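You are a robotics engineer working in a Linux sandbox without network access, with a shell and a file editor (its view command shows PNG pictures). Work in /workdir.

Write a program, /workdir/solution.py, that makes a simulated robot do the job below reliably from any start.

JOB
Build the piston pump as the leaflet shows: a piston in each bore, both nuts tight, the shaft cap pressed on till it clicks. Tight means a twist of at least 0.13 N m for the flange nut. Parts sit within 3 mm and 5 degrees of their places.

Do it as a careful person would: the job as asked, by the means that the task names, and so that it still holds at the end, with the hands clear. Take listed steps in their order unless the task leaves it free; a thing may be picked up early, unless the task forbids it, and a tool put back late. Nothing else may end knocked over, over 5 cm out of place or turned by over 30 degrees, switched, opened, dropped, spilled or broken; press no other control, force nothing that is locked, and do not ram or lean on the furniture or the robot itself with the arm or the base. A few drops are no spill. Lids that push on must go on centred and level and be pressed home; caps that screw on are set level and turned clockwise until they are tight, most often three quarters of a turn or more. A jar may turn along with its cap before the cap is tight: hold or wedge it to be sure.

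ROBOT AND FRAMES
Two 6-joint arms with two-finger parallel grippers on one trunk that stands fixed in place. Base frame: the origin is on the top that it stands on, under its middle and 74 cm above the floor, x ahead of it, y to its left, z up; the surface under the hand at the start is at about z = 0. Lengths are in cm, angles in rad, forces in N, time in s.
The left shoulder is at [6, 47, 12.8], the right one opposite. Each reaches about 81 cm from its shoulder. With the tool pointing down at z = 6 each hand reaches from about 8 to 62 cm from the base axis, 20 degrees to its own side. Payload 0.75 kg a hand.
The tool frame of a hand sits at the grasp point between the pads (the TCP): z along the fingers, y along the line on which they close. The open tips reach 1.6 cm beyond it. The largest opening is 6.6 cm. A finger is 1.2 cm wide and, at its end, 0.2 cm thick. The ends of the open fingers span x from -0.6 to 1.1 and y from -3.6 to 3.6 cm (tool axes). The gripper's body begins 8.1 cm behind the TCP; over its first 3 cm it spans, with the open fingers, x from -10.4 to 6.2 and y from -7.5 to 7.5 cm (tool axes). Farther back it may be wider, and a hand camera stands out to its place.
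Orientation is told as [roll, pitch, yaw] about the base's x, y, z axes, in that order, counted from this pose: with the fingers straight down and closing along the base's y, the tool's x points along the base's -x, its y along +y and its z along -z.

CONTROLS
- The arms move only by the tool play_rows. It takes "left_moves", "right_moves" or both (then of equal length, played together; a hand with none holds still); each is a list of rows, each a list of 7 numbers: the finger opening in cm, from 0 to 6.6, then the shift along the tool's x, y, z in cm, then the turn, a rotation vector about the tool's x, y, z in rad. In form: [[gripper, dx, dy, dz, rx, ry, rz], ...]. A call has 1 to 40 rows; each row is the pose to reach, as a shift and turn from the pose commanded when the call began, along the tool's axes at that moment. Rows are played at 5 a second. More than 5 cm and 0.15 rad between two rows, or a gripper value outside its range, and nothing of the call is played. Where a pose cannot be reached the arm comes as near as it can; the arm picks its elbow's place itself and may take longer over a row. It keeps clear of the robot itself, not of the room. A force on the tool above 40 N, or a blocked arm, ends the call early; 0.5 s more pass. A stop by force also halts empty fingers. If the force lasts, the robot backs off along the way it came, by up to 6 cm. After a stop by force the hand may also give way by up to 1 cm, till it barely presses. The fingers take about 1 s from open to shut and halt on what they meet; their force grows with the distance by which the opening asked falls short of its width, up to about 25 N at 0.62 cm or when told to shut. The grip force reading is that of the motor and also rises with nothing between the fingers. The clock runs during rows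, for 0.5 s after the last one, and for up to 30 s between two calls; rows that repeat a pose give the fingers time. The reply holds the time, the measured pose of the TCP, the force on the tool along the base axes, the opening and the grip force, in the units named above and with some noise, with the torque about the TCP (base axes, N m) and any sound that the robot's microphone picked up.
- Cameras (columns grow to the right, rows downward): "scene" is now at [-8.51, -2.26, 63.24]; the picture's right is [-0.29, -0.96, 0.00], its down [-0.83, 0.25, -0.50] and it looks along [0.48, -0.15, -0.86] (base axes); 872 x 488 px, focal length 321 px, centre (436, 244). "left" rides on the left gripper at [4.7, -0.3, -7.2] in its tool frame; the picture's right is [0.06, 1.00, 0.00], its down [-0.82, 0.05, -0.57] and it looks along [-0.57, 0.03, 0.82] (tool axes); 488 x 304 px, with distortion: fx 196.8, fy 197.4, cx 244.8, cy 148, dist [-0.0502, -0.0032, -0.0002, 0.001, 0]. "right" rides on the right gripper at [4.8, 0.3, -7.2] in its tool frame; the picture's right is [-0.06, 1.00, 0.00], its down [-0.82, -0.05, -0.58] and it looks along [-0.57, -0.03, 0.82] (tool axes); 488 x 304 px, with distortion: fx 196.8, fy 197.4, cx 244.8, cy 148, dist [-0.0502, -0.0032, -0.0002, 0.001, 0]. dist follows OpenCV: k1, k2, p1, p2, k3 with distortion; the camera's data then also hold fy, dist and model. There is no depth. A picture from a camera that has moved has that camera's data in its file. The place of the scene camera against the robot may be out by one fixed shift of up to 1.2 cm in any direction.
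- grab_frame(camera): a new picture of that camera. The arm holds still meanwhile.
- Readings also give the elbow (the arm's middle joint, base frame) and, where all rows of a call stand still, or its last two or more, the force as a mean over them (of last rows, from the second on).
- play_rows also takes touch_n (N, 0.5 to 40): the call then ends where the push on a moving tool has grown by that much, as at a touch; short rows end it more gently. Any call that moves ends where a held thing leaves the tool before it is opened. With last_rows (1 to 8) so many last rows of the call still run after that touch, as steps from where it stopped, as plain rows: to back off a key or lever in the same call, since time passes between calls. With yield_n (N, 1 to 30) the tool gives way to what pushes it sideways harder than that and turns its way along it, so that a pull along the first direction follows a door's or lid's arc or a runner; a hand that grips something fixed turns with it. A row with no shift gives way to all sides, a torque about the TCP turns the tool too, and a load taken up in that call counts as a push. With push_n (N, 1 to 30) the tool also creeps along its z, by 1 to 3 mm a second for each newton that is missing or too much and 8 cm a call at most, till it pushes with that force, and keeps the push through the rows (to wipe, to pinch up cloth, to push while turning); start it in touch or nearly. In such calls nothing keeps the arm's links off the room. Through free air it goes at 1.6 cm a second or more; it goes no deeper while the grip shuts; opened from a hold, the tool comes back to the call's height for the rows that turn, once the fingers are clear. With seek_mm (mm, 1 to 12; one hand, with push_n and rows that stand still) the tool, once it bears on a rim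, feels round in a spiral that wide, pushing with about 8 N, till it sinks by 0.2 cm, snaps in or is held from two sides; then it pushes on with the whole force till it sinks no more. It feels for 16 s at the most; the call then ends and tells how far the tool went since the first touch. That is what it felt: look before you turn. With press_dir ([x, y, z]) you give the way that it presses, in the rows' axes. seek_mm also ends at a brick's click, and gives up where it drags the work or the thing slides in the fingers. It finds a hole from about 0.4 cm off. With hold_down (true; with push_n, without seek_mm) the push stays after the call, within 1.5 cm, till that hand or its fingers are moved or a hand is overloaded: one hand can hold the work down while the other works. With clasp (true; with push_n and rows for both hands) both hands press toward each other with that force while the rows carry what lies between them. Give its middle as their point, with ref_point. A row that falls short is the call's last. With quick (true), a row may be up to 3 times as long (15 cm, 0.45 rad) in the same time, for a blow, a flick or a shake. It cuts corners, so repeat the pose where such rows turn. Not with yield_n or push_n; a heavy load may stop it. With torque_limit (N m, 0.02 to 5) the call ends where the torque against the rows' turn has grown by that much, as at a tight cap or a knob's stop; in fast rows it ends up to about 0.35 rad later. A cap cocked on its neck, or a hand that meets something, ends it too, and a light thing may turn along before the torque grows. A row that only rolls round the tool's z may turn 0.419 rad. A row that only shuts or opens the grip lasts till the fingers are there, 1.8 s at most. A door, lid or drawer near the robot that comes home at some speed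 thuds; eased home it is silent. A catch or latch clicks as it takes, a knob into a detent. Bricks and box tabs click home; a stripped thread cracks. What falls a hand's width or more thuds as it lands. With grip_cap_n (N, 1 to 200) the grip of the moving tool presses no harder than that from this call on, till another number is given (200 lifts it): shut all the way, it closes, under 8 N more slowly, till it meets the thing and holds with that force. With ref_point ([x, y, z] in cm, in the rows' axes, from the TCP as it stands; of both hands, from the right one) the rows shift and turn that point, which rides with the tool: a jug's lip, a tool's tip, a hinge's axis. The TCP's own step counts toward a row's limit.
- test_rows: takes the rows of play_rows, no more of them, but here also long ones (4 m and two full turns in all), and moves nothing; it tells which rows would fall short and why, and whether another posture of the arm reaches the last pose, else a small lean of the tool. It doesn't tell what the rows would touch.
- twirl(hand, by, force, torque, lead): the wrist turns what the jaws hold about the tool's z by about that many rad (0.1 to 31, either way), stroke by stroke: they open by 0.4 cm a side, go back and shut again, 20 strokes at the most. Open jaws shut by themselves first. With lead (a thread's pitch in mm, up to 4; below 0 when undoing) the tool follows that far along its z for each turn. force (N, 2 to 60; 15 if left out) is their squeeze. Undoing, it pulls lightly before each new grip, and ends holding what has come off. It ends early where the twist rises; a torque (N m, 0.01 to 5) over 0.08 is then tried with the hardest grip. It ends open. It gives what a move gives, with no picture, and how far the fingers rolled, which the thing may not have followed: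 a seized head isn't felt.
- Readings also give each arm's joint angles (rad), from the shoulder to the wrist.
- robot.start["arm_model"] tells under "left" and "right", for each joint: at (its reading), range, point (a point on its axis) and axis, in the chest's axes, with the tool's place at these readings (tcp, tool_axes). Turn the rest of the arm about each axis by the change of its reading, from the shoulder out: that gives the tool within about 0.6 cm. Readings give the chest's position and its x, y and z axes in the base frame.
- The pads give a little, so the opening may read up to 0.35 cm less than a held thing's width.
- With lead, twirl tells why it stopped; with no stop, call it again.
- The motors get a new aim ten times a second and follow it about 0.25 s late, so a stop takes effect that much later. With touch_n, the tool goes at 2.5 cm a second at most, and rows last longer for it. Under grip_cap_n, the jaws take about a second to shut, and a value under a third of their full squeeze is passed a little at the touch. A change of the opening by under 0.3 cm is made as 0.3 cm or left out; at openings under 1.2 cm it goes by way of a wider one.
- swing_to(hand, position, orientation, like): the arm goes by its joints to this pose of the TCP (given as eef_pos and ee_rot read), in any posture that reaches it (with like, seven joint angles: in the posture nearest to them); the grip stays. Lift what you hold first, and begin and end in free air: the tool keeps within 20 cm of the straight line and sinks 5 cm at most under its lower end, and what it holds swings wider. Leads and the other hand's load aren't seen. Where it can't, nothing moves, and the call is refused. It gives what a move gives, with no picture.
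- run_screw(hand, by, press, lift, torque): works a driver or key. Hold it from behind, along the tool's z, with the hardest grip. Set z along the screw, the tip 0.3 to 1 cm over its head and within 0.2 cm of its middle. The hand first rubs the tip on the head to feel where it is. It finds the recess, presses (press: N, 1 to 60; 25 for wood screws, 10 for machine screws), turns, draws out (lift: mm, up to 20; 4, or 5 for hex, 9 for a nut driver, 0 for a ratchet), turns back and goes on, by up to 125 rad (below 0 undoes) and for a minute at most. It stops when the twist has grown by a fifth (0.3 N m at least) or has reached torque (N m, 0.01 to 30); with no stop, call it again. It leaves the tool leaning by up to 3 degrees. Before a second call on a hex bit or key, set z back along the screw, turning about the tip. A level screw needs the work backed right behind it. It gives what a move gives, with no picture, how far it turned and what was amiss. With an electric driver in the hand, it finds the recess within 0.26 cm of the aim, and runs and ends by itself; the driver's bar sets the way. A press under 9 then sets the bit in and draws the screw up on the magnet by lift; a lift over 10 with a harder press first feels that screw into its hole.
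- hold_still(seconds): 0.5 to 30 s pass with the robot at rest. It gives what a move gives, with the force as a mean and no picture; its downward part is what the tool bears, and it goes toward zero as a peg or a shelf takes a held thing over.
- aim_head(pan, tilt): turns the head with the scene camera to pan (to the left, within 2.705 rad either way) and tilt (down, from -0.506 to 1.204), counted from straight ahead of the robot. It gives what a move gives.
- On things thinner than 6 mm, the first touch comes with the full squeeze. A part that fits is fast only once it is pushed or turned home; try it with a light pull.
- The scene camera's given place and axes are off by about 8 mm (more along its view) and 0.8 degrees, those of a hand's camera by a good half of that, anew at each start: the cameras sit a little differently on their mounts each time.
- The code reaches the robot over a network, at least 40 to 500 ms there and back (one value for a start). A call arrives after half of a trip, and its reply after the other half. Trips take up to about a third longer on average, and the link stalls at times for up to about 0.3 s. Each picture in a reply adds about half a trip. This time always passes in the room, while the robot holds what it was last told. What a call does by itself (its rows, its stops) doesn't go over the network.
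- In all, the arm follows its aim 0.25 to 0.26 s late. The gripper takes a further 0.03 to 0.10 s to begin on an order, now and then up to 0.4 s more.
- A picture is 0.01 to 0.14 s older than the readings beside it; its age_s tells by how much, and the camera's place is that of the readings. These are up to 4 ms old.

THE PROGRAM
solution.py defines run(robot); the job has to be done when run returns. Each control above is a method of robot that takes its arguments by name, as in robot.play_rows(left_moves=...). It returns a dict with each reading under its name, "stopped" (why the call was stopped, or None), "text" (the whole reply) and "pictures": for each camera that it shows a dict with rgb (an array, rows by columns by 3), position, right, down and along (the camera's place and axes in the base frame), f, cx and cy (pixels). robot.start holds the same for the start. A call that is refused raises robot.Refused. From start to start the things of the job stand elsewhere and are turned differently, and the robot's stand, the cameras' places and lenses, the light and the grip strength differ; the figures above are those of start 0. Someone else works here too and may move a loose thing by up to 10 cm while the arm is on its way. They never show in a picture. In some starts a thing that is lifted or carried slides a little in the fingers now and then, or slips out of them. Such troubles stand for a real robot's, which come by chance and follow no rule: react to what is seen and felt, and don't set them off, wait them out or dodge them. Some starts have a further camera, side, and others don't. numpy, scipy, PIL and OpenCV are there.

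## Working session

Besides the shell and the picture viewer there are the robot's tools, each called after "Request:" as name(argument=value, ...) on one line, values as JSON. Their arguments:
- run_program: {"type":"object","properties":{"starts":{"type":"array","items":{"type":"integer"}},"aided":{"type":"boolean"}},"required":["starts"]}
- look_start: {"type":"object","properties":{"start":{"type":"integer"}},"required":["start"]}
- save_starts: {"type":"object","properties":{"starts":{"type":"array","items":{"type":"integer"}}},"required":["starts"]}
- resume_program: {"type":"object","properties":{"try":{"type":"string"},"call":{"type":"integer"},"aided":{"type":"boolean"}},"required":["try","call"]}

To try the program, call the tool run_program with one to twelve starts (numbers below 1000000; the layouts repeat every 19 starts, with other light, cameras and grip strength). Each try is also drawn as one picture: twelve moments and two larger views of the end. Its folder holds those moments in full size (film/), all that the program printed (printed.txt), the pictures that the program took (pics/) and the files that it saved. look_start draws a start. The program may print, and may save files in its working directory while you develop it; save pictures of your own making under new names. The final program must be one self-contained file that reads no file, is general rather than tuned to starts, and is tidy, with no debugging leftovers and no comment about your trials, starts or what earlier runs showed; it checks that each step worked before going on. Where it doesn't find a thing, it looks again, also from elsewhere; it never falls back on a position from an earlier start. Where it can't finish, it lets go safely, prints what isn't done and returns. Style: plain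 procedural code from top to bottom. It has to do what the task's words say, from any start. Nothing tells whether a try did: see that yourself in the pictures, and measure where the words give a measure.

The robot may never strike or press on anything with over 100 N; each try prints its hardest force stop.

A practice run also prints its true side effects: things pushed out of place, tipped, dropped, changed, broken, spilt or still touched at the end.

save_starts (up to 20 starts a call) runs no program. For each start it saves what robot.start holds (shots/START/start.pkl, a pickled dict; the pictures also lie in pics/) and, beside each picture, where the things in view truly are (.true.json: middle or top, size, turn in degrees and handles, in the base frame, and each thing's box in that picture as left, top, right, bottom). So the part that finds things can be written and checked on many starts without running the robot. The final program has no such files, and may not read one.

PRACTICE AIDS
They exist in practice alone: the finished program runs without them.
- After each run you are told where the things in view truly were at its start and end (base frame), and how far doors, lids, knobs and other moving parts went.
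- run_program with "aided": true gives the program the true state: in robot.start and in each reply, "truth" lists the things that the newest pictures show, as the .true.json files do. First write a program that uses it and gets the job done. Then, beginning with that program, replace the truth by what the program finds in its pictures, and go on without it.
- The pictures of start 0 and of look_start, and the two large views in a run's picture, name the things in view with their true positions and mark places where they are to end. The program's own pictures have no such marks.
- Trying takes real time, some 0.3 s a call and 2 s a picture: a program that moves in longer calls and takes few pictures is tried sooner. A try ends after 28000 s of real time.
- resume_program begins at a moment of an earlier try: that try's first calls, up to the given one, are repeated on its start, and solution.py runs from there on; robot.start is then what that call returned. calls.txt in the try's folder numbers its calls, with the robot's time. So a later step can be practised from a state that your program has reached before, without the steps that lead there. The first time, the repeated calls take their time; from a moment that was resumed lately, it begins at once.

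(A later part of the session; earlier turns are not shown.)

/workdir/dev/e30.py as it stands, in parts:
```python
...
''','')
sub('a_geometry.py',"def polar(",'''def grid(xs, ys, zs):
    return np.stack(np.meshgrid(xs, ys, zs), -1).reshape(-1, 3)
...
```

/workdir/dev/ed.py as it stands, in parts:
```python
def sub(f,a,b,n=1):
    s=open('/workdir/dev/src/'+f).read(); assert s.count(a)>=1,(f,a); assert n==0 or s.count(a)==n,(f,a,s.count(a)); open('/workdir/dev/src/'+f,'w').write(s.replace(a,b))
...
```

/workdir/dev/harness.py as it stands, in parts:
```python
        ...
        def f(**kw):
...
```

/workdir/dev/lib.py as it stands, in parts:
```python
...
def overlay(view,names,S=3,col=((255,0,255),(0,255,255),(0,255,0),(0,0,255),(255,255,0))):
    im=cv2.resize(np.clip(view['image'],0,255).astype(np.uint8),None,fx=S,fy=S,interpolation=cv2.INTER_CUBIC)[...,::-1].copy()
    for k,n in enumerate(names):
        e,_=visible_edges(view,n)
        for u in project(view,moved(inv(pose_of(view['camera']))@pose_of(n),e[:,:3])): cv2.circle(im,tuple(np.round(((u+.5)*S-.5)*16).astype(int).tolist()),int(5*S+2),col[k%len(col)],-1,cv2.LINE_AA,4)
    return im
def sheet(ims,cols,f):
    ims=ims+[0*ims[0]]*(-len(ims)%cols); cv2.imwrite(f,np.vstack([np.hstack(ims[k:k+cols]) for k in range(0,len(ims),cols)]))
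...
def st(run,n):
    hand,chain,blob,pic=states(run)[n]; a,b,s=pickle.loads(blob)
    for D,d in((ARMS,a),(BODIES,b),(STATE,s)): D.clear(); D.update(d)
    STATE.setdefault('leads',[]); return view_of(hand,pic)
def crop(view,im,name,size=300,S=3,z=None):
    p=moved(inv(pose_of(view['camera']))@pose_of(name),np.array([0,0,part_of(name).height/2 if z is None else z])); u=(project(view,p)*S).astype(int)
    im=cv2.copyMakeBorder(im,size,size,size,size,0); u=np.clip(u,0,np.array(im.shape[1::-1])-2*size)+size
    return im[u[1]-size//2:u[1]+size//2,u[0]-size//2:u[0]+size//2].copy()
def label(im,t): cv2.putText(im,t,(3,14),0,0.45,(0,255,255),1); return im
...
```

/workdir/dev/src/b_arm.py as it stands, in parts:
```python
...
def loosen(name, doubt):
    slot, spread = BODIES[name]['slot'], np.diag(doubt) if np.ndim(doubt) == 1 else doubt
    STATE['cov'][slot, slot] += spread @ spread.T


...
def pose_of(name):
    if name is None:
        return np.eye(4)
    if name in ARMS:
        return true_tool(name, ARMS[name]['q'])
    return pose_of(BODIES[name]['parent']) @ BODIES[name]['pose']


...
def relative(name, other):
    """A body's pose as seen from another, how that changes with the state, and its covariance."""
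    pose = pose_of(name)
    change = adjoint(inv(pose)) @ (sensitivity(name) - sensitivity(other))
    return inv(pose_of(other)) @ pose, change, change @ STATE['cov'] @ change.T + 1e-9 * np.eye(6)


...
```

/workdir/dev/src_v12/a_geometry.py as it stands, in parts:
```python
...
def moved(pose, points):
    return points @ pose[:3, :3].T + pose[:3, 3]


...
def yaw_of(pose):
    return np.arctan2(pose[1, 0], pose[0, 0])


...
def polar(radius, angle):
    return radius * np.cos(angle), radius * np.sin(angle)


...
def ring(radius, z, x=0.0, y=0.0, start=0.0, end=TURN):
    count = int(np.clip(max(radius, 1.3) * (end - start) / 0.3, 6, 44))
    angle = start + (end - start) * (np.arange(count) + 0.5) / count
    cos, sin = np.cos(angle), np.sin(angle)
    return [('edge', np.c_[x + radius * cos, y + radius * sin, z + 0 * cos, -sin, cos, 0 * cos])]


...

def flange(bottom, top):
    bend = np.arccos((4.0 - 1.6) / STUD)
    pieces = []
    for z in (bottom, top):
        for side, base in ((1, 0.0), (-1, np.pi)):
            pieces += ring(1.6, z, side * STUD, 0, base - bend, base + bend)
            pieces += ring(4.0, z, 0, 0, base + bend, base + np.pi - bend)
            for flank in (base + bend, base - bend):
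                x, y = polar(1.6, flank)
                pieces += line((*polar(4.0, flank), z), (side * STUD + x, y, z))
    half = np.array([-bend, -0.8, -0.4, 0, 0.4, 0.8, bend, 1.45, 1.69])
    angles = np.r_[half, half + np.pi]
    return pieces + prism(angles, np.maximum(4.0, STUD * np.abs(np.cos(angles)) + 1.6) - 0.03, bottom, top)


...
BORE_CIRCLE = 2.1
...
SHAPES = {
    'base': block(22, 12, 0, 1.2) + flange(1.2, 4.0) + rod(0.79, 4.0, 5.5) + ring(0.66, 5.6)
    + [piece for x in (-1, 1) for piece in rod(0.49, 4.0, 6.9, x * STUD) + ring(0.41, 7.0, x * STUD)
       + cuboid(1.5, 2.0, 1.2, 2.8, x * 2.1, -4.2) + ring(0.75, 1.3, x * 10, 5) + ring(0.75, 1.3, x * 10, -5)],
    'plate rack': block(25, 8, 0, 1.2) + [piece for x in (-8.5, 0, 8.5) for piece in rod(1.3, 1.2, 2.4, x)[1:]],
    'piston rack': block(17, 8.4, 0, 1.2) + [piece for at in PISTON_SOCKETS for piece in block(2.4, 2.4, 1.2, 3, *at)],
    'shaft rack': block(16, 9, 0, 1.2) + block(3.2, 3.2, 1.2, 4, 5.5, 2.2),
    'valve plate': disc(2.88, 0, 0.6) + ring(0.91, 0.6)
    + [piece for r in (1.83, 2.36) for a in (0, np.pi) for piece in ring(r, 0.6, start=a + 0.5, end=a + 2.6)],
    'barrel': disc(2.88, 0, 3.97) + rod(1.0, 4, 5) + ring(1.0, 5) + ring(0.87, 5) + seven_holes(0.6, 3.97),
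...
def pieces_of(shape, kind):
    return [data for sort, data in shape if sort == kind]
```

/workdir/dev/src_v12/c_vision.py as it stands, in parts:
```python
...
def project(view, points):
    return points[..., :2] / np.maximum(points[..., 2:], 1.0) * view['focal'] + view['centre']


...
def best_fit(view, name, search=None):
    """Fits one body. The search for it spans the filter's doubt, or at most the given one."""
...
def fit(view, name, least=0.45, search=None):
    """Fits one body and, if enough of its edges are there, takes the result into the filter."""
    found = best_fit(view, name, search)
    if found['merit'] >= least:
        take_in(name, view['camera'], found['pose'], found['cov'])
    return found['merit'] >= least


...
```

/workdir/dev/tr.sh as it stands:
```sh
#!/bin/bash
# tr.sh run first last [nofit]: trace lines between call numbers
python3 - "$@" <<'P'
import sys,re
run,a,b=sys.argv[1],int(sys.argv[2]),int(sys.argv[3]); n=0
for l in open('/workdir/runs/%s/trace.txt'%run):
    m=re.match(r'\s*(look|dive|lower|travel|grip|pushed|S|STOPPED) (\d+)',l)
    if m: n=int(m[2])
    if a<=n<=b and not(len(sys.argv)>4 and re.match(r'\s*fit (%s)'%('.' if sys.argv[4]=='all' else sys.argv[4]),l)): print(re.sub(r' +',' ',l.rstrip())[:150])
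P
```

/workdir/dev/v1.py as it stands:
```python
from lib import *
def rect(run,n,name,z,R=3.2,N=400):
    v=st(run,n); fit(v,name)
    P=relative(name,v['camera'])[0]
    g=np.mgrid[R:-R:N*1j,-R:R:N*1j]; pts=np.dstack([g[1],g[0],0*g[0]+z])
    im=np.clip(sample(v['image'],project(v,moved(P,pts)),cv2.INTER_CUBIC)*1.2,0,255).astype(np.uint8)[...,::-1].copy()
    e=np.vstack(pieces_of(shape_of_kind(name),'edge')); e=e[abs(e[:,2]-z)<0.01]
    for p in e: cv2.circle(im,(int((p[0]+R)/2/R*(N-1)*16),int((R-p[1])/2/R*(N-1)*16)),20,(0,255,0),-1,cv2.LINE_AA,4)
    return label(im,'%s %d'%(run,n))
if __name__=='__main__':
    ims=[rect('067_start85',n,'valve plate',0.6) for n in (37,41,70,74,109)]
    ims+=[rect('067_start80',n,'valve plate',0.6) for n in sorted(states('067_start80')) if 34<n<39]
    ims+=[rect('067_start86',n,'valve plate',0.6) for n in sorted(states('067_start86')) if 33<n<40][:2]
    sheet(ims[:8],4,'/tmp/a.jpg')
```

View /tmp/a.jpg

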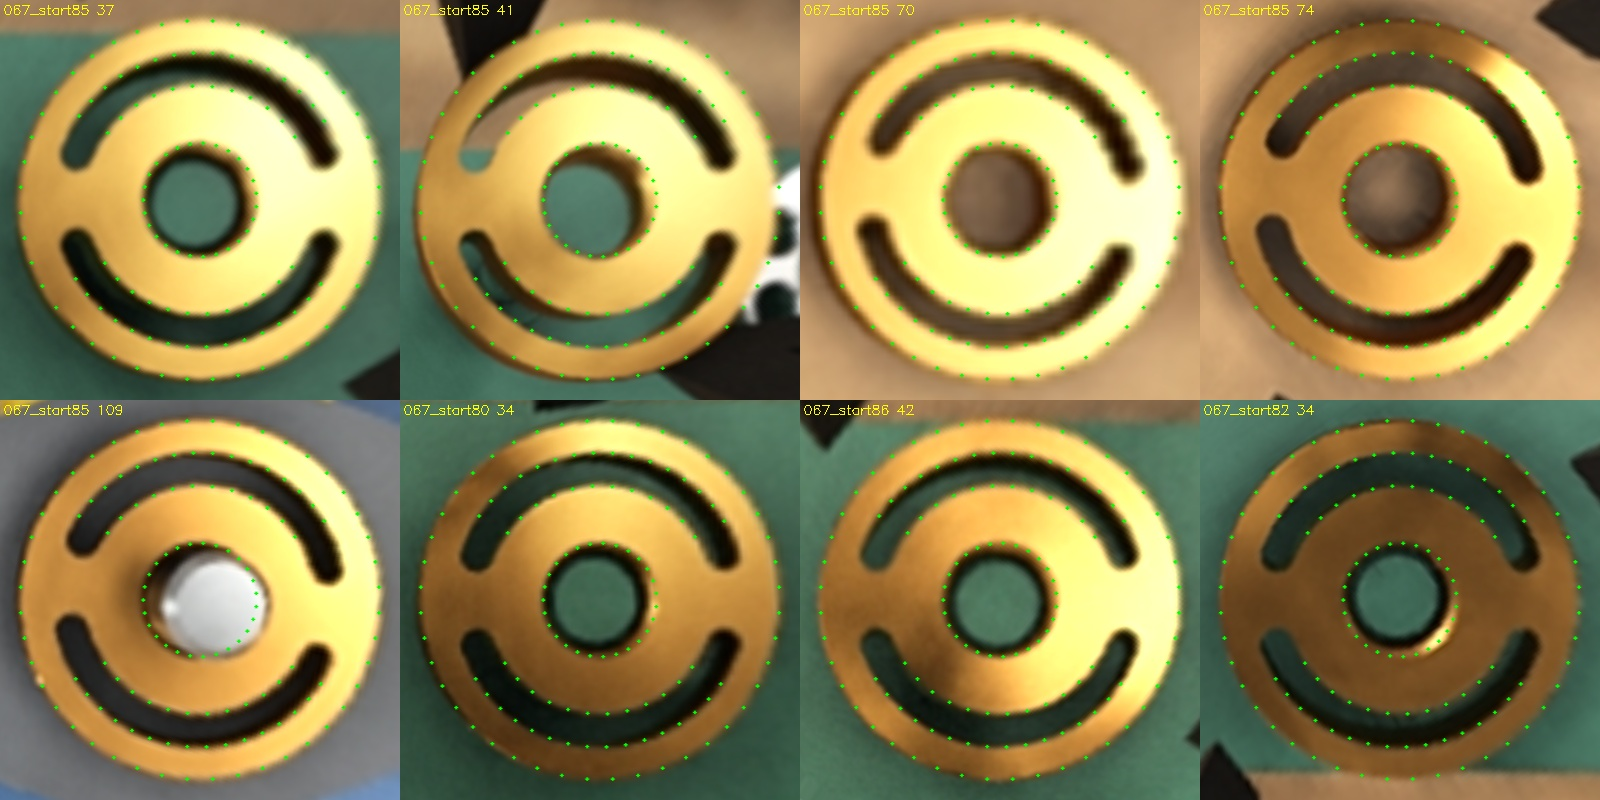

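```bash
cd /workdir/dev; cat ed.py; cat > e35.py <<'E'
from ed import *
sub('a_geometry','''def flange(bottom, top):''','''def kidney(first, last, z):
    return (ring(BORE_CIRCLE - 0.265, z, start=first, end=last) + ring(BORE_CIRCLE + 0.265, z, start=first, end=last)
            + ring(0.265, z, *polar(BORE_CIRCLE, first), first - np.pi, first)
            + ring(0.265, z, *polar(BORE_CIRCLE, last), last, last + np.pi))


def flange(bottom, top):''')
sub('a_geometry','''ring(0.91, 0.6)
    + [piece for r in (1.83, 2.36) for a in (0, np.pi) for piece in ring(r, 0.6, start=a + 0.5, end=a + 2.6)],''','''ring(0.91, 0.6) + kidney(0.35, np.pi - 0.35, 0.6) + kidney(0.35 - np.pi, -0.35, 0.6),''')
E
PYTHONPATH=. python3 e35.py; python3 - <<'E'
from v1 import *
def r2(run,n):
    v=st(run,n); loosen('valve plate',(0,0,0,0,0,0.1)); y0=yaw_of(pose_of('valve plate')); f=best_fit(v,'valve plate'); fit(v,'valve plate'); print(run,n,round(f['merit'],2),round(np.degrees(yaw_of(pose_of('valve plate'))-y0),1), np.sqrt(f['cov'][5,5]).round(4))
for n in (35,37,41,43,45,70,72,74,95,97,99,106,109): r2('067_start85',n)
E
./tr.sh 067_start80 140 200 | cut -c1-140
```

```text
def sub(f,a,b,n=1):
    s=open('/workdir/dev/src/'+f).read(); assert s.count(a)>=1,(f,a); assert n==0 or s.count(a)==n,(f,a,s.count(a)); open('/workdir/dev/src/'+f,'w').write(s.replace(a,b))
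def between(f,a,b,new):
    s=open('/workdir/dev/src/'+f).read(); i=s.index(a); j=s.index(b,i) if b else len(s); open('/workdir/dev/src/'+f,'w').write(s[:i]+new+s[j:])
067_start85 35 0.88 0.0 0.1119
067_start85 37 0.86 0.0 0.1118
067_start85 41 0.6 0.0 0.1
067_start85 43 0.82 -0.0 0.1011
067_start85 45 0.82 -0.0 0.1012
067_start85 70 0.91 0.0 0.1733
067_start85 72 0.85 0.0 0.1733
067_start85 74 0.77 -0.0 0.1733
067_start85 95 0.62 0.0 0.1
067_start85 97 0.82 0.0 0.1011
067_start85 99 0.82 0.0 0.1012
067_start85 106 0.84 0.0 0.1013
067_start85 109 0.85 0.0 0.1044
 travel 140 left [32. 47. 36.] miss [ 0.01 -0.2 -0.22] t 249.5
 travel 141 right [ 3. -21.78 14.13] miss [-0.22 0.07 -0.06] t 254.3
 look 142 right
 fit right fingers 0.86/1.00 [-0. -0. 0. -0. 0. -0.]
 fit plate rack 0.88/0.93 [ 0.04 -0.21 0.02 -0. -0. 0.01]
 fit plate rack 0.90/0.93 [ 0.04 -0.21 0.03 -0. -0. 0.01]
 fit retainer 0.93/1.00 [-0. -0. 0.01 0. -0. -0. ]
 fit retainer 0.93/1.00 [-0. -0. 0.01 0. -0. -0. ]
 dive 143 [-0.5 -2.2 1.4] rot [ 0. -0. 0.] n 3 trim [-4. -0. 2. 1. -5. -2.]
 look 144 right
 fit right fingers 0.94/1.00 [-0. 0. 0. 0. -0. 0.]
 fit plate rack 0.76/0.91 [-0.04 -0.04 0.01 0. -0. 0. ]
 fit plate rack 0.77/0.91 [-0.04 -0.03 0.01 0. -0. 0. ]
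 fit retainer 0.85/1.00 [-0. -0. 0.01 0.01 -0. 0. ]
 fit retainer 0.85/1.00 [-0. -0. 0.01 0.01 -0. 0. ]
 dive 145 [-0.2 -1.6 0.2] rot [ 0. -3. 3.] n 4 trim [-1. -0. 2. -0. -5. 0.]
 dive 146 [-0.3 -0.6 1.7] rot [-2. -2. -4.] n 5 trim [ 0. 2. 2. -1. -6. 3.]
 grip 147 0 -> width 5.68 force 28.0
 slide 148 [ 3.1 -21.8 8.01]
 look 149 right
 fit retainer 0.60/1.00 [ 0.32 0.17 -0. 0.01 -0. -0.01]
 fit retainer 0.63/1.00 [ 0.33 0.17 -0.02 0.01 -0. -0.01]
 fit retainer 0.71/1.00 [ 0.35 0.18 -0.05 0.02 -0.01 -0.01]
 fit ev 164
 fit ev 162
 hold True [ 0.02 0.01 -1.55 0.02 -0.01 -0.46]
PUT retainer barrel [0. 0. 4.9 0. 0. 0. ]
 travel 150 right [16.39 -0.2 14.57] miss [ 0.05 0.03 -0.23] t 271.8
 look 151 right
 fit base 0.89/0.12 [-0.02 0.14 0.01 0.01 -0. 0. ]
 fit barrel 0.65/0.20 [-0.02 -0.02 -0.02 0. -0.01 0. ]
 fit retainer 0.63/1.00 [ 0.01 -0.01 -0.03 -0. -0. 0.01]
 fit retainer 0.64/1.00 [ 0.02 -0.01 -0.05 0. -0. 0.01]
 fit retainer 0.65/1.00 [ 0.02 -0. -0.05 0. -0. 0.01]
 hold True [ 0.02 0. -1.57 0.02 -0.01 -0.45]
 dive 152 [0.3 1.6 2.2] rot [-6. -1. -4.] n 1 trim [-2. 4. 2. -2. -1. 1.]
 look 153 right
 fit base 0.72/0.27 [ 0.02 0.07 0.01 0. 0. -0. ]
 fit barrel 0.73/0.09 [ 0.01 0. 0. -0. 0. -0. ]
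 fit retainer 0.67/1.00 [ 0. -0. -0.01 -0. 0. 0. ]
 fit retainer 0.67/1.00 [ 0.01 0. -0.03 0. 0. 0. ]
 fit retainer 0.67/1.00 [ 0.01 0. -0.03 0. 0. 0. ]
 hold True [ 0.03 -0. -1.59 0.02 -0. -0.45]
 dive 154 [-0.3 -1. -1.2] rot [ 6. -2. 1.] n 2 trim [-1. 1. 4. -2. -3. 2.]
 dive 155 [ 0. -2. 0.3] rot [2. 1. 0.] n 3 trim [ 0. 1. 5. -1. -4. 3.]
 dive 156 [ 0.6 -1.1 -0.9] rot [1. 1. 0.] n 4 trim [ 1. -1. 6. -1. -5. 4.]
 dive 157 [-1. -0.9 0.4] rot [-2. 1. 0.] n 5 trim [ 1. 1. 4. -1. -3. 4.]
 dive 158 [-0.8 -0.6 -0.4] rot [-1. -0. 2.] n 6 trim [ 2. 2. 1. -1. -2. 4.]
 dive 159 [-1.4 -0.5 4.1] rot [-7. 2. 1.] n 6 trim [ 2. 2. 1. -1. -2. 4.]
 look 161 right
 fit retainer 0.71/1.00 [ 0. 0. 0. 0. -0. -0.]
 fit retainer 0.71/1.00 [ 0. 0. 0.01 0. -0. 0. ]
 fit retainer 0.72/1.00 [-0. 0. 0. 0.01 -0. 0. ]
 hold True [ 0.03 0. -1.58 0.02 -0.01 -0.45]
 slide 162 [16.53 -0.64 12.62]
 look 163 right
 fit base 0.72/0.31 [ 0.01 0.03 0.02 0. 0. -0. ]
 fit barrel 0.77/0.08 [-0.02 -0.01 -0. 0. -0. -0. ]
 fit retainer 0.69/1.00 [ 0.01 -0. -0.01 0. -0. -0. ]
 fit retainer 0.70/1.00 [ 0.01 -0. -0.01 0. -0. -0. ]
 fit retainer 0.70/1.00 [ 0.01 -0. -0.01 0. -0. -0. ]
 hold True [ 0.03 -0. -1.59 0.02 -0.01 -0.45]
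 dive 164 [ 0. -0.6 0.2] rot [-1. 0. 3.] n 7 trim [ 2. 3. 1. -1. -2. 3.]
 dive 165 [-0.1 0.1 3.8] rot [-5. 2. 4.] n 7 trim [ 2. 3. 1. -1. -2. 3.]
 look 167 right
 fit retainer 0.72/1.00 [-0.01 0. 0.01 0. -0. 0. ]
 fit retainer 0.72/1.00 [-0.01 0. 0.02 0. -0. 0. ]
 fit retainer 0.72/1.00 [-0.01 0. 0.03 0.01 -0. 0. ]
 hold True [ 0.03 0. -1.58 0.02 -0.01 -0.45]
 slide 168 [16.37 -0.65 12.62]
 look 169 right
 fit base 0.71/0.32 [-0.02 0.02 0.02 0. 0. -0. ]
 fit barrel 0.78/0.07 [-0. -0.01 -0. 0. -0. -0. ]
 fit retainer 0.67/1.00 [ 0. -0. 0. -0. 0. -0.]
 fit retainer 0.67/1.00 [-0. -0. 0. -0. 0. -0.]
 fit retainer 0.67/1.00 [-0. -0. 0. -0. 0. -0.]
 hold True [ 0.03 0. -1.58 0.02 -0.01 -0.45]
 dive 170 [-0.1 -0.1 0.3] rot [-2. 1. 2.] n 8 trim [ 2. 3. 0. -1. -1. 3.]
 dive 171 [-0. 1.4 3.8] rot [-3. -1. -1.] n 8 trim [ 2. 3. 0. -1. -1. 3.]
 look 173 right
 fit retainer 0.70/1.00 [-0.01 0.01 0.07 0.02 -0.02 0.01]
 fit retainer 0.71/1.00 [-0.03 0.01 0.1 0.02 -0.01 0.01]
 fit retainer 0.72/1.00 [-0.03 0.01 0.09 0.04 -0.01 0.01]
 hold True [ 0.02 0.01 -1.51 0.04 -0.03 -0.45]
 slide 174 [16.4 -0.36 12.55]
 look 175 right
 fit base 0.73/0.27 [ 0.03 0.02 0.01 0. -0. 0. ]
 fit barrel 0.78/0.09 [ 0.01 0.01 0. -0. 0. 0. ]
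 fit retainer 0.67/1.00 [ 0. -0.01 0.01 0.01 0.01 -0. ]
 fit retainer 0.67/1.00 [ 0. -0.01 0.01 0.01 0.01 -0. ]
 fit retainer 0.67/1.00 [-0. -0.01 0.01 0.01 0.01 0. ]
 hold True [ 0.02 0.01 -1.5 0.05 -0.03 -0.45]
 dive 176 [-0.3 -0.5 -0.4] rot [-1. -2. -3.] n 9 trim [ 3. 4. -1. -1. 0. 4.]
 dive 177 [-0.6 0. 2.5] rot [-5. 4. 4.] n 9 trim [ 3. 4. -1. -1. 0. 4.]
 look 179 right
 fit retainer 0.69/1.00 [-0.02 0.01 0.09 0.03 -0.03 0.01]
 fit retainer 0.73/1.00 [-0.04 0.01 0.13 0.03 -0.02 0.01]
 fit retainer 0.75/1.00 [-0.04 0.01 0.13 0.04 -0.02 0.01]
 hold True [ 0. 0.02 -1.41 0.08 -0.07 -0.44]
 slide 180 [16.33 -0.46 12.44]
 look 181 right
 fit base 0.70/0.35 [-0.02 0.01 0.01 0. 0. -0. ]
 fit barrel 0.70/0.05 [-0.02 -0.03 0. 0. 0. 0. ]
 fit retainer 0.69/1.00 [-0.01 0. 0.02 0.01 0.01 0. ]
 fit retainer 0.69/1.00 [-0.02 0. 0.03 0.01 0.01 0. ]
 fit retainer 0.69/1.00 [-0.02 0. 0.03 0.02 0.01 0.01]
 hold True [-0.01 0.02 -1.39 0.09 -0.06 -0.44]
 dive 182 [1. 0.2 1. ] rot [-2. -3. 3.] n 10 trim [ 3. 3. 1. -2. -0. 4.]
 dive 183 [ 0. -0.2 -0.8] rot [-2. 0. 2.] n 11 trim [ 3. 4. -0. -2. 1. 3.]
 dive 184 [ 0.9 -0. 3.9] rot [-0. 2. 2.] n 11 trim [ 3. 4. -0. -2. 1. 3.]
!! STOPPED 185 stopped in row 7 (right hand): the held thing left the tool; the commanded pose is now the
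!! MISHAP retainer ['insert', 'sway', 'send'] [16.49 -0.3 9.62]
== checkpoint mishap185 call 185 t 341.1 cpu 36
 fit LOSE retainer
 grip 186 4.8 -> width 4.79 force 0.0
 slide 187 [16.49 -0.13 15.97]
 LOOK AT [16.4 -0.25 9.91] 4.5 0
 travel 189 right [16.4 -0.25 14.41] miss [-0. 0.01 0.15] t 347.1
 look 190 right
 fit base 0.69/0.49 [-0.01 0.03 0.02 -0. 0. -0. ]
 fit collar 0.75/1.00 [-0.03 -0.06 0.01 0. -0.01 0.01]
 fit barrel 0.61/0.69 [-0.04 -0.01 -0.01 0. 0. -0.01]
 fit ev 350
 fit retainer 0.25/1.00 [-0.3 -0.21 -0.08 -0.01 0.02 0. ]
 fit retainer 0.40/1.00 [-0.04 -0.05 -1.22 -0.07 -0.01 0.02]
 fit ev 358
 onseat retainer False
 LOOK AT [16.4 -0.25 9.91] 4.5 0.8
 travel 191 right [16.4 -0.25 14.41] miss [ 0.03 -0.01 -0.03] t 350.5
 look 192 right
 fit base 0.73/0.45 [ 0.04 -0.27 0.02 -0.01 -0. 0. ]
 fit collar 0.71/1.00 [ 0.01 -0.04 -0.03 0.01 -0. 0. ]
 fit barrel 0.63/0.68 [-0.01 -0.01 0.01 0. -0. 0. ]
 fit ev 310
 fit retainer 0.22/1.00 [ 0. -0.33 -0.06 -0.02 0. 0.04]
 fit retainer 0.41/1.00 [-0.02 -0.08 -1.35 -0.01 -0.01 -0. ]
 fit ev 382
 onseat retainer False
 LOOK AT [16.49 -0.3 0. ] 24 0
 travel 193 right [14.52 -9.08 24. ] miss [-0.2 0.1 0.12] t 353.9
 look 194 right
 fit shaft rack 0.55/1.00 [-0.01 -0.03 -0.02 0. 0. -0. ]
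 fit base 0.70/0.90 [ 0.02 -0. -0.03 0. -0. 0. ]
 fit ev 454
 fit LOSE retainer
 LOOK AT [25.49 -0.3 0. ] 24 0
 travel 195 right [22.02 -8.61 24. ] miss [ 0. -0.01 -0.07] t 357.4
 look 196 right
 fit shaft rack 0.62/1.00 [ 0. 0.03 0.01 -0. -0. 0. ]
 fit base 0.72/0.58 [-0.02 0.02 -0. -0. -0. -0. ]
 fit ev 341
 fit LOSE retainer
 LOOK AT [ 7.49 -0.3 0. ] 24 0
 travel 197 right [ 7.2 -9.3 24. ] miss [-0. 0.02 0.09] t 361.6
 look 198 right
 fit shaft rack 0.53/1.00 [ 0.01 -0.12 0.03 -0. -0. -0. ]
 fit base 0.70/0.85 [ 0.02 -0.03 -0.03 -0. -0. 0. ]
 fit plate rack 0.85/0.49 [ 0.02 -0.06 -0.06 0. -0. 0. ]
 fit housing 0.81/1.00 [ 0.02 0.01 0.13 0. -0. -0. ]
 fit ev 527
 fit LOSE retainer
 LOOK AT [16.49 11.7 0. ] 24 0
 travel 199 right [14.38 -0.12 24. ] miss [ 0. 0.2 -0.12] t 367.2
 look 200 right
 fit shaft rack 0.59/1.00 [-0.03 0.01 -0.02 0. 0. -0. ]
 fit base 0.71/0.48 [-0.02 0. 0.02 -0. 0. -0. ]
 fit ev 354
 fit LOSE retainer
 LOOK AT [ 16.49 -12.3 0. ] 24 0Traceback (most recent call last):
  File "/workdir/dev/e35.py", line 2, in <module>
    sub('a_geometry','''def flange(bottom, top):''','''def kidney(first, last, z):
    ~~~^^^^^^^^^^^^^^^^^^^^^^^^^^^^^^^^^^^^^^^^^^^^^^^^^^^^^^^^^^^^^^^^^^^^^^^^^^^
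        return (ring(BORE_CIRCLE - 0.265, z, start=first, end=last) + ring(BORE_CIRCLE + 0.265, z, start=first, end=last)
        ^^^^^^^^^^^^^^^^^^^^^^^^^^^^^^^^^^^^^^^^^^^^^^^^^^^^^^^^^^^^^^^^^^^^^^^^^^^^^^^^^^^^^^^^^^^^^^^^^^^^^^^^^^^^^^^^^
    ...<3 lines>...
    
    
    def flange(bottom, top):''')
    ^^^^^^^^^^^^^^^^^^^^^^^^^^^^
  File "/workdir/dev/ed.py", line 2, in sub
    s=open('/workdir/dev/src/'+f).read(); assert s.count(a)>=1,(f,a); assert n==0 or s.count(a)==n,(f,a,s.count(a)); open('/workdir/dev/src/'+f,'w').write(s.replace(a,b))
      ~~~~^^^^^^^^^^^^^^^^^^^^^^^
FileNotFoundError: [Errno 2] No such file or directory: '/workdir/dev/src/a_geometry'
```

```bash
cd /workdir/dev; sed -i "s/sub('a_geometry'/sub('a_geometry.py'/" e35.py; PYTHONPATH=. python3 e35.py; python3 - <<'E'
from v1 import *
def r2(run,n):
    v=st(run,n); loosen('valve plate',(0,0,0,0,0,0.1)); y0=yaw_of(pose_of('valve plate')); f=best_fit(v,'valve plate'); fit(v,'valve plate'); print(run,n,round(f['merit'],2),round(np.degrees(yaw_of(pose_of('valve plate'))-y0),1), np.sqrt(f['cov'][5,5]).round(4))
for n in (35,37,41,43,45,70,72,74,95,97,99,106,109): r2('067_start85',n)
ims=[]
for n in (149,151,153,161,163,169,175,181):
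    v=st('067_start80',n); fit(v,'base',0.5); fit(v,'barrel',0.5); fit(v,'retainer')
    S=5; im=overlay(v,['retainer','barrel'],S)
    e=np.vstack(pieces_of(SHAPES['collar'],'edge')); e=e[e[:,2]>1]
    for u in project(v,moved(relative('collar',v['camera'])[0],e[:,:3])): cv2.circle(im,tuple(np.round(((u+.5)*S-.5)*16).astype(int).tolist()),24,(0,255,0),-1,cv2.LINE_AA,4)
    ims.append(label(crop(v,im,'retainer',440,S),str(n)))
sheet(ims,4,'/tmp/a.jpg')
E
```

```text
067_start85 35 0.84 -0.0 0.0058
067_start85 37 0.86 0.1 0.0036
067_start85 41 0.61 0.5 0.0033
067_start85 43 0.82 0.2 0.0032
067_start85 45 0.83 0.2 0.0032
067_start85 70 0.89 -6.5 0.0061
067_start85 72 0.88 -6.2 0.0059
067_start85 74 0.82 -6.2 0.0032
067_start85 95 0.65 -6.7 0.0035
067_start85 97 0.83 -6.7 0.0028
067_start85 99 0.85 -6.7 0.0028
067_start85 106 0.87 -6.7 0.0026
067_start85 109 0.9 -6.7 0.0033
```

View /tmp/a.jpg

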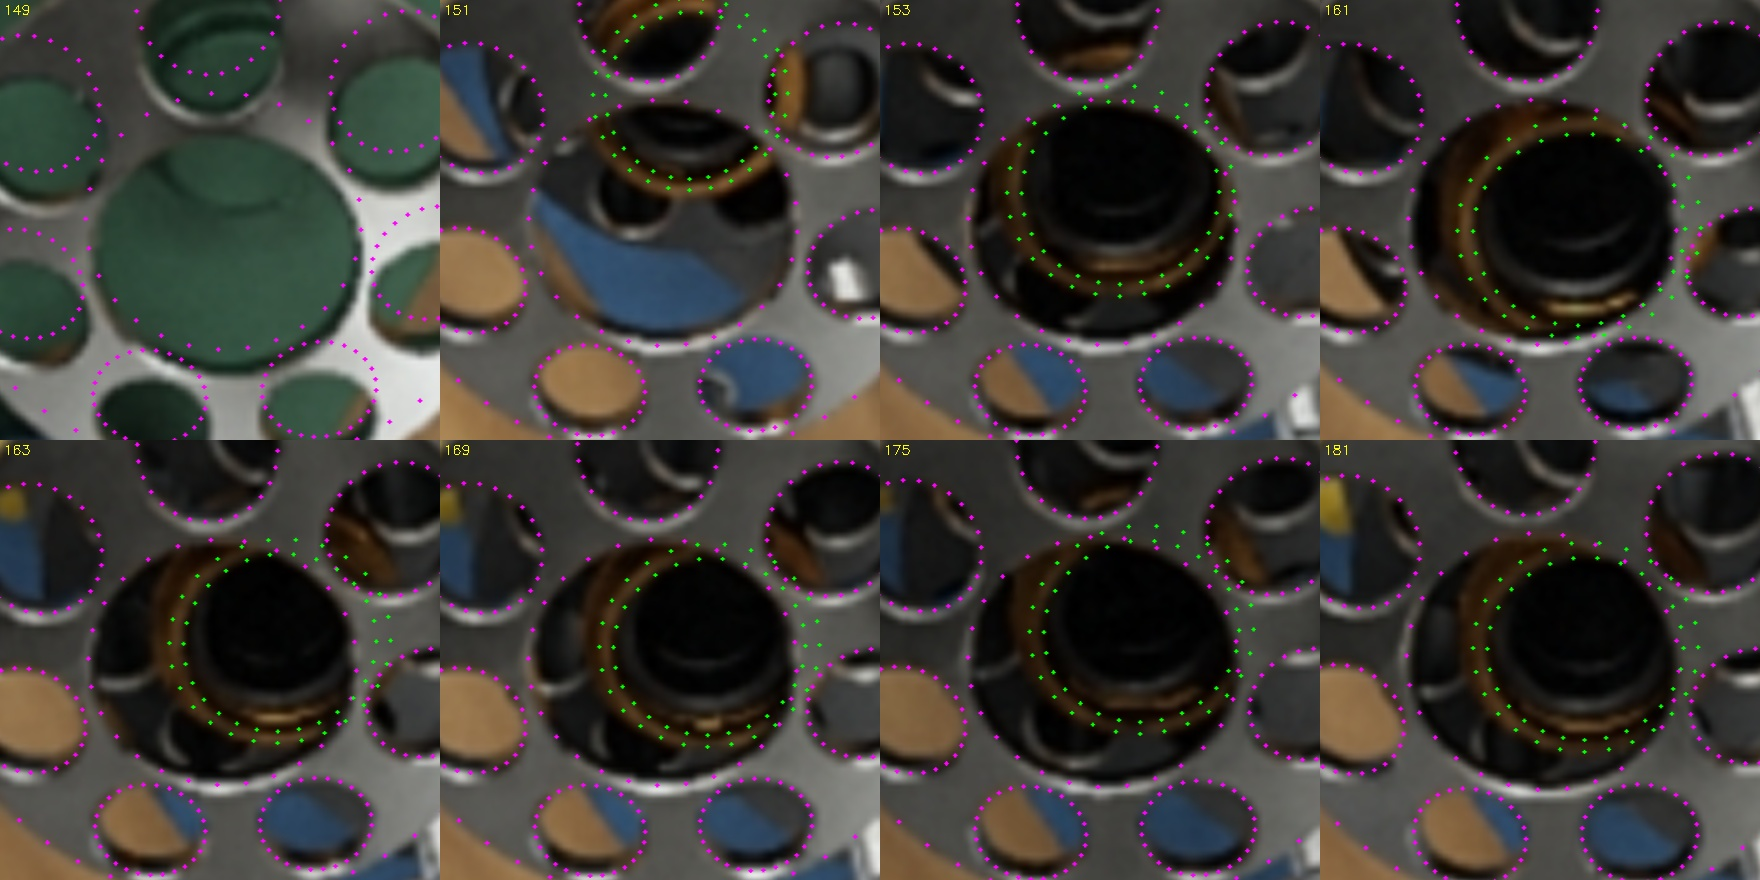

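```bash
cd /workdir/dev; cat redo.py; cat harness.py | head -150; cat stat2.py
```

```text
"""redo.py SRC RUN: replays a whole run's log offline with the code it ran, and saves the state at each look."""
import sys,glob,pickle,types,os
src,run_=sys.argv[1:3]
exec(compile(''.join(open(f).read() for f in sorted(glob.glob('/workdir/dev/%s/*.py'%src))),'src','exec'))
L=pickle.load(open('/workdir/runs/%s/log.pkl'%run_,'rb')); pos=[0]; S={}
class Refused(Exception): pass
def mk(n):
    def f(**kw):
        pos[0]+=1; m,k,r=L[pos[0]]
        assert m==n,(pos,m,n)
        if isinstance(r,str): raise Refused(r)
        return r
    return f
robot=types.SimpleNamespace(start=L[0][2],Refused=Refused,**{n:mk(n) for n in('play_rows','grab_frame','swing_to','hold_still')})
_look=look
def look(hand):
    v=_look(hand); f=sys._getframe(1); chain=[]
    while f: chain.append((f.f_code.co_name,{k:x for k,x in f.f_locals.items() if k in('name','share','pistons','names')})); f=f.f_back
    S[pos[0]]=(hand,chain[:-1],pickle.dumps((ARMS,BODIES,{k:x for k,x in STATE.items() if k!='robot'})),L[pos[0]][2]['pictures'][hand])
    return v
try: run(robot)
except Exception as e: print('diverged',pos,repr(e))
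print(run_,pos,len(L),len(S)); pickle.dump(S,open('/workdir/runs/%s/states.pkl'%run_,'wb'))


# ---- dev harness
import pickle as _pk, time as _time, traceback as _tb, types as _ty
np.set_printoptions(precision=2,suppress=True,linewidth=220)
_LOG=[]; _OFFSET=[0]; _OUT=[]; _V=[1]; _VIEW=[]; _CK={}; _EV=[]
def _N(): return len(_LOG)-1+_OFFSET[0]
def _p(*a): _OUT.append(' '.join(str(x) for x in a))
def _ev(*a): _p('!!',*a); _EV.append('%d '%_N()+' '.join(str(x) for x in a))
def _wrap(robot):
    w=_ty.SimpleNamespace(start=robot.start,Refused=robot.Refused); _LOG.append(('start',{},robot.start))
    def mk(n):
        def f(**kw):
            _flush()
            try: r=getattr(robot,n)(**kw)
            except robot.Refused as e:
                _LOG.append((n,kw,str(e))); _ev('REFUSED',n,e); raise
            _LOG.append((n,kw,r)); STATE['reply']=r if 't' in r else STATE.get('reply')
            if r.get('stopped'): (_p if 'torque' in r['stopped'] else _ev)('STOPPED',_N(),r['stopped'][:90])
            for l in r.get('text','').split('\n'):
                if n!='test_rows' and any(k in l for k in ('ound','heard','short','could not','click')): _ev('TEXT',l[:100])
            return r
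        return f
    for n in('play_rows','test_rows','grab_frame','twirl','swing_to','hold_still','aim_head'): setattr(w,n,mk(n))
    return w
def _dump(): return _pk.dumps((ARMS,BODIES,{k:v for k,v in STATE.items() if k not in('robot','views','reply')}))
def _t(): return (STATE.get('reply') or {}).get('t')
def ck(tag):
    _CK[tag]=(_N(),_dump()); _p('== checkpoint',tag,'call',_N(),'t',_t(),'cpu %.0f'%_time.process_time())
def restore(robot,blob):
    a,b,s=_pk.loads(blob); ARMS.update(a); BODIES.update(b); STATE.update(s); STATE['robot']=robot
    for k,v in dict(clicks=0,leads=[],aimed=None,shunned=[],last_seen={},stock={n for n in BODIES if BODIES[n]['parent'] in RACKS}).items(): STATE.setdefault(k,v)
    for h,a in ARMS.items():
        a.setdefault('in step',True)
        q=joints_for(h,read_tool(robot.start,h))
        if np.abs(q-a['q']).max()>0.012: _ev('DESYNC',h,q-a['q']); a['command']=a['command']+q-a['q']; a['q']=q; a['in step']=False
def _step(k,label,action):
    def w(*args):
        _p('STEP',k,label); STATE['label']=label
        try: action(*args)
        except Exception as e: _ev('FAIL',label,repr(e),[(f.name,f.lineno) for f in _tb.extract_tb(e.__traceback__) if f.name[0]!='_' and f.name not in('f','run','main','w')][-5:]); ck('fail'); raise
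        ck('s%d'%k)
    return w
STEPS[:]=[(s[0],_step(k,s[0],s[1]),*s[2:]) for k,s in enumerate(STEPS)]
def steps(first=0,last=99):
    for label,action,*args in STEPS[first:last+1]: action(*args)
whole=run
def run(robot):
    try: main(_wrap(robot)); _ev('END OK')
    except Exception as e: _ev('EXC',STATE.get('label'),repr(e),[(f.name,f.lineno) for f in _tb.extract_tb(e.__traceback__) if f.name[0]!='_' and f.name not in('f','run','main','w')][-5:])
    finally:
        _flush(); ck('end'); _pk.dump(_LOG,open('log.pkl','wb')); _pk.dump(_CK,open('ck.pkl','wb')); open('trace.txt','w').write('\n'.join(_OUT)+'\n')
        print('\n'.join(e[:230] for e in _EV[-7:]))
def _debug():
    g=globals()
    def hook(name,after=None,before=None):
        fn=g[name]
        def w(*a,**k):
            pre=before(*a,**k) if before else None
            r=fn(*a,**k)
            if after: after(r,pre,*a,**k)
            return r
        g[name]=w
    def rad(hand,goal,pt): return (about_z(bearing_from(hand,goal[:3,3])).T@-miss(hand,goal,pt)*10).round(1)
    def bf(f,p0,view,name,search=None):
        if 'pose' in f: _p('    fit %-12s %.2f/%.2f'%(name,f['merit'],f['share']),twist(inv(p0)@f['pose']))
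        if _VIEW and _VIEW[0] is view: _VIEW[2].append(name)
    hook('best_fit',bf,lambda view,name,search=None:relative(name,view['camera'])[0])
    hook('dive',lambda r,_,hand,goal,pt,*a,**k:_p('    dive',_N(),rad(hand,goal,pt),'rot',(twist(goal@inv(pose_of(hand)))[3:]*1e3).round(0),'n',ARMS[hand]['trim']['dives'],'trim',(ARMS[hand]['trim']['angles']*1e3).round(0)))
    def lk(v,_,hand): _VIEW[:]=[v,_N(),[]]; _p('  look',_N(),hand)
    hook('look',lk)
    hook('set_grip',lambda r,_,hand,o:_p('  grip',_N(),o,'-> width',r[hand+'_width'],'force',r[hand+'_grasp_force']))
    hook('travel',lambda r,_,hand,tool:_p('  travel',_N(),hand,tool[:3,3],'miss',miss(hand,tool,TIP),'t',_t()))
    hook('lower',lambda r,_,hand,goal,s:_p('    lower',_N(),pose_of(hand)[:3,3],'lag',rad(hand,goal,TIP),r[hand+'_force']))
    hook('push_down',lambda r,_,hand,goal,pt,o:_p('  pushed',_N(),'left %.2f'%r,rad(hand,goal,pt)))
    hook('take',None,lambda name,hand,grip:_p('TAKE',name,hand,'tilt %.2f'%np.arccos(-grip[2,2]),pose_of(name)[:3,3]))
    hook('put',lambda r,_,name,seat:_p('  rests',name,twist(off_seat(name,seat))),lambda name,seat:_p('PUT',name,seat.carrier,twist(seat.pose)))
    hook('check_hold',lambda r,_,name,*a:_p('  hold',r,twist(POINTING_DOWN@BODIES[name]['pose'])))
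    hook('retainer_tilt',lambda r,_,name:_p('    tilt %.3f'%r))
    hook('press',lambda r,_,*a:_p('  pressed',r),lambda seats,b:_p('PRESS',list(seats)))
    hook('find_on_seat',lambda r,_,view,name,seat,*a:_p('  onseat',name,r,twist(off_seat(name,seat)) if r else ''))
    hook('evidence',lambda r,_,view:_p('    fit ev %.0f'%r))
    hook('look_at',None,lambda point,height,turn=0:_p('  LOOK AT',point,height,turn))
    hook('slide',lambda r,_,hand,goal,s=0:_p('    slide',_N(),pose_of(hand)[:3,3]))
    hook('check_nut',lambda r,_,hand,name:_p('  nut',twist(BODIES[name]['pose'])))
    hook('recover',None,lambda name:(_ev('MISHAP',name,[f.name for f in _tb.extract_tb(__import__('sys').exc_info()[2]) if f.name not in('w','f')][-3:],pose_of(name)[:3,3] if name in BODIES else ''),ck('mishap%d'%_N())))
    hook('look_round',lambda *a:(_p('  SURVEY',[(n,twist(pose_of(n))[[0,1,5]]) for n in (*LANDMARKS,'leaflet') if n in BODIES]),ck('survey')))
    hook('lose',None,lambda name:_p('    fit LOSE',name))
    hook('find',lambda r,_,name,*a:_ev('FOUND',name,BODIES[name]['parent'],twist(pose_of(name))))
    hook('hand_over',None,lambda name,seat:_p('HAND OVER',name))
    hook('tighten',lambda r,_,*a:_p('  TIGHT',r))
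    def sd(r,_,hand,cmds,openings=(),**o):
        import sys
        if sys._getframe(2).f_code.co_name in('run_nut','is_tight'): _p('    S',_N(),pose_of(hand)[:3,3],'q6 %.3f'%ARMS[hand]['q'][5],((ARMS[hand]['command']-ARMS[hand]['q'])*1000).round().astype(int),r[hand+'_wrist_torque'][2],r[hand+'_force'],r[hand+'_width'],r['t'])
    hook('send',sd)
def _flush():
    if _V and _VIEW:
        view,n,names=_VIEW; _VIEW.clear(); S=2
        im=cv2.resize(np.clip(view['image'],0,255).astype(np.uint8),None,fx=S,fy=S,interpolation=cv2.INTER_CUBIC)[...,::-1].copy()
        col=((255,0,255),(0,255,255),(0,255,0),(0,0,255),(255,255,0))
        for k,nm in enumerate(dict.fromkeys(names)):
            if nm not in BODIES: continue
            e,_=visible_edges(view,nm)
            for u in project(view,moved(inv(pose_of(view['camera']))@pose_of(nm),e[:,:3])): cv2.circle(im,tuple(np.round(((u+.5)*S-.5)*16).astype(int).tolist()),12,col[k%5],-1,cv2.LINE_AA,4)
        cv2.imwrite('o%03d.jpg'%n,im,[1,88])
_debug()
import sys,re,glob,collections
K=collections.defaultdict(list); M=collections.Counter()
for f in sorted(sum((glob.glob('/workdir/runs/%s_*/trace.txt'%r) for r in sys.argv[1:]),[])):
    run=f.split('/')[-2].replace('_start','_'); cur=None; lines=open(f).read().split('\n')
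    for i,l in enumerate(lines):
        m=re.match(r'PUT ([a-z ]+?)(?: \d)? (barrel|base|None|\w+ rack)',l)
        if m: cur=[m[1]+('' if m[2] in('barrel','base') else ' (other)'),0]
        if cur and l.startswith('  hold'): cur[1]+=1
        if cur and (l.startswith('  rests') or 'MISHAP' in l):
            n=max(1,(cur[1]-(3 if cur[0]=='housing' else 2)+1)//2); K[cur[0]].append((n,'MISHAP' in l,run)); cur=None
        m=re.match(r"!! MISHAP ([a-z ]+?)(?: \d)? (\[.*?\])",l)
        if m: M[m[1],m[2]]+=1
for k,v in K.items(): print(k,len(v),dict(sorted(collections.Counter(n for n,_,_ in v).items())),'bad:',' '.join('%s:%d%s'%(r,n,'!'*m) for n,m,r in v if m or n>2)[:330])
for k,n in sorted(M.items()): print(n,k)
```

```bash
cd /workdir/dev; sed -e "s/^try: run(robot)/del STEPS[4:]\nclear_hands=lambda:0\ntry: run(robot)/" -e "s/states.pkl/states_r.pkl/" redo.py > redo_r.py; time (for s in 78 79 83 84 88 89 90 94 80 82 85 86; do echo 067_start$s; done | OMP_NUM_THREADS=1 xargs -P2 -n1 python3 redo_r.py src_v12)
```

```text
067_start78 [121] 830 41
067_start79 [120] 868 40
067_start84 [149] 889 49
067_start83 [136] 886 48
067_start89 [124] 994 42
067_start88 [122] 855 41
067_start90 [118] 845 41
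067_start94 [128] 838 45
067_start82 [186] 845 56
Stopped, because the retainer was not found. Not done: retainer
067_start80 [254] 256 90
067_start85 [183] 910 59
067_start86 [175] 732 58
real	2m38.858s
user	4m30.957s
sys	0m9.308s
```

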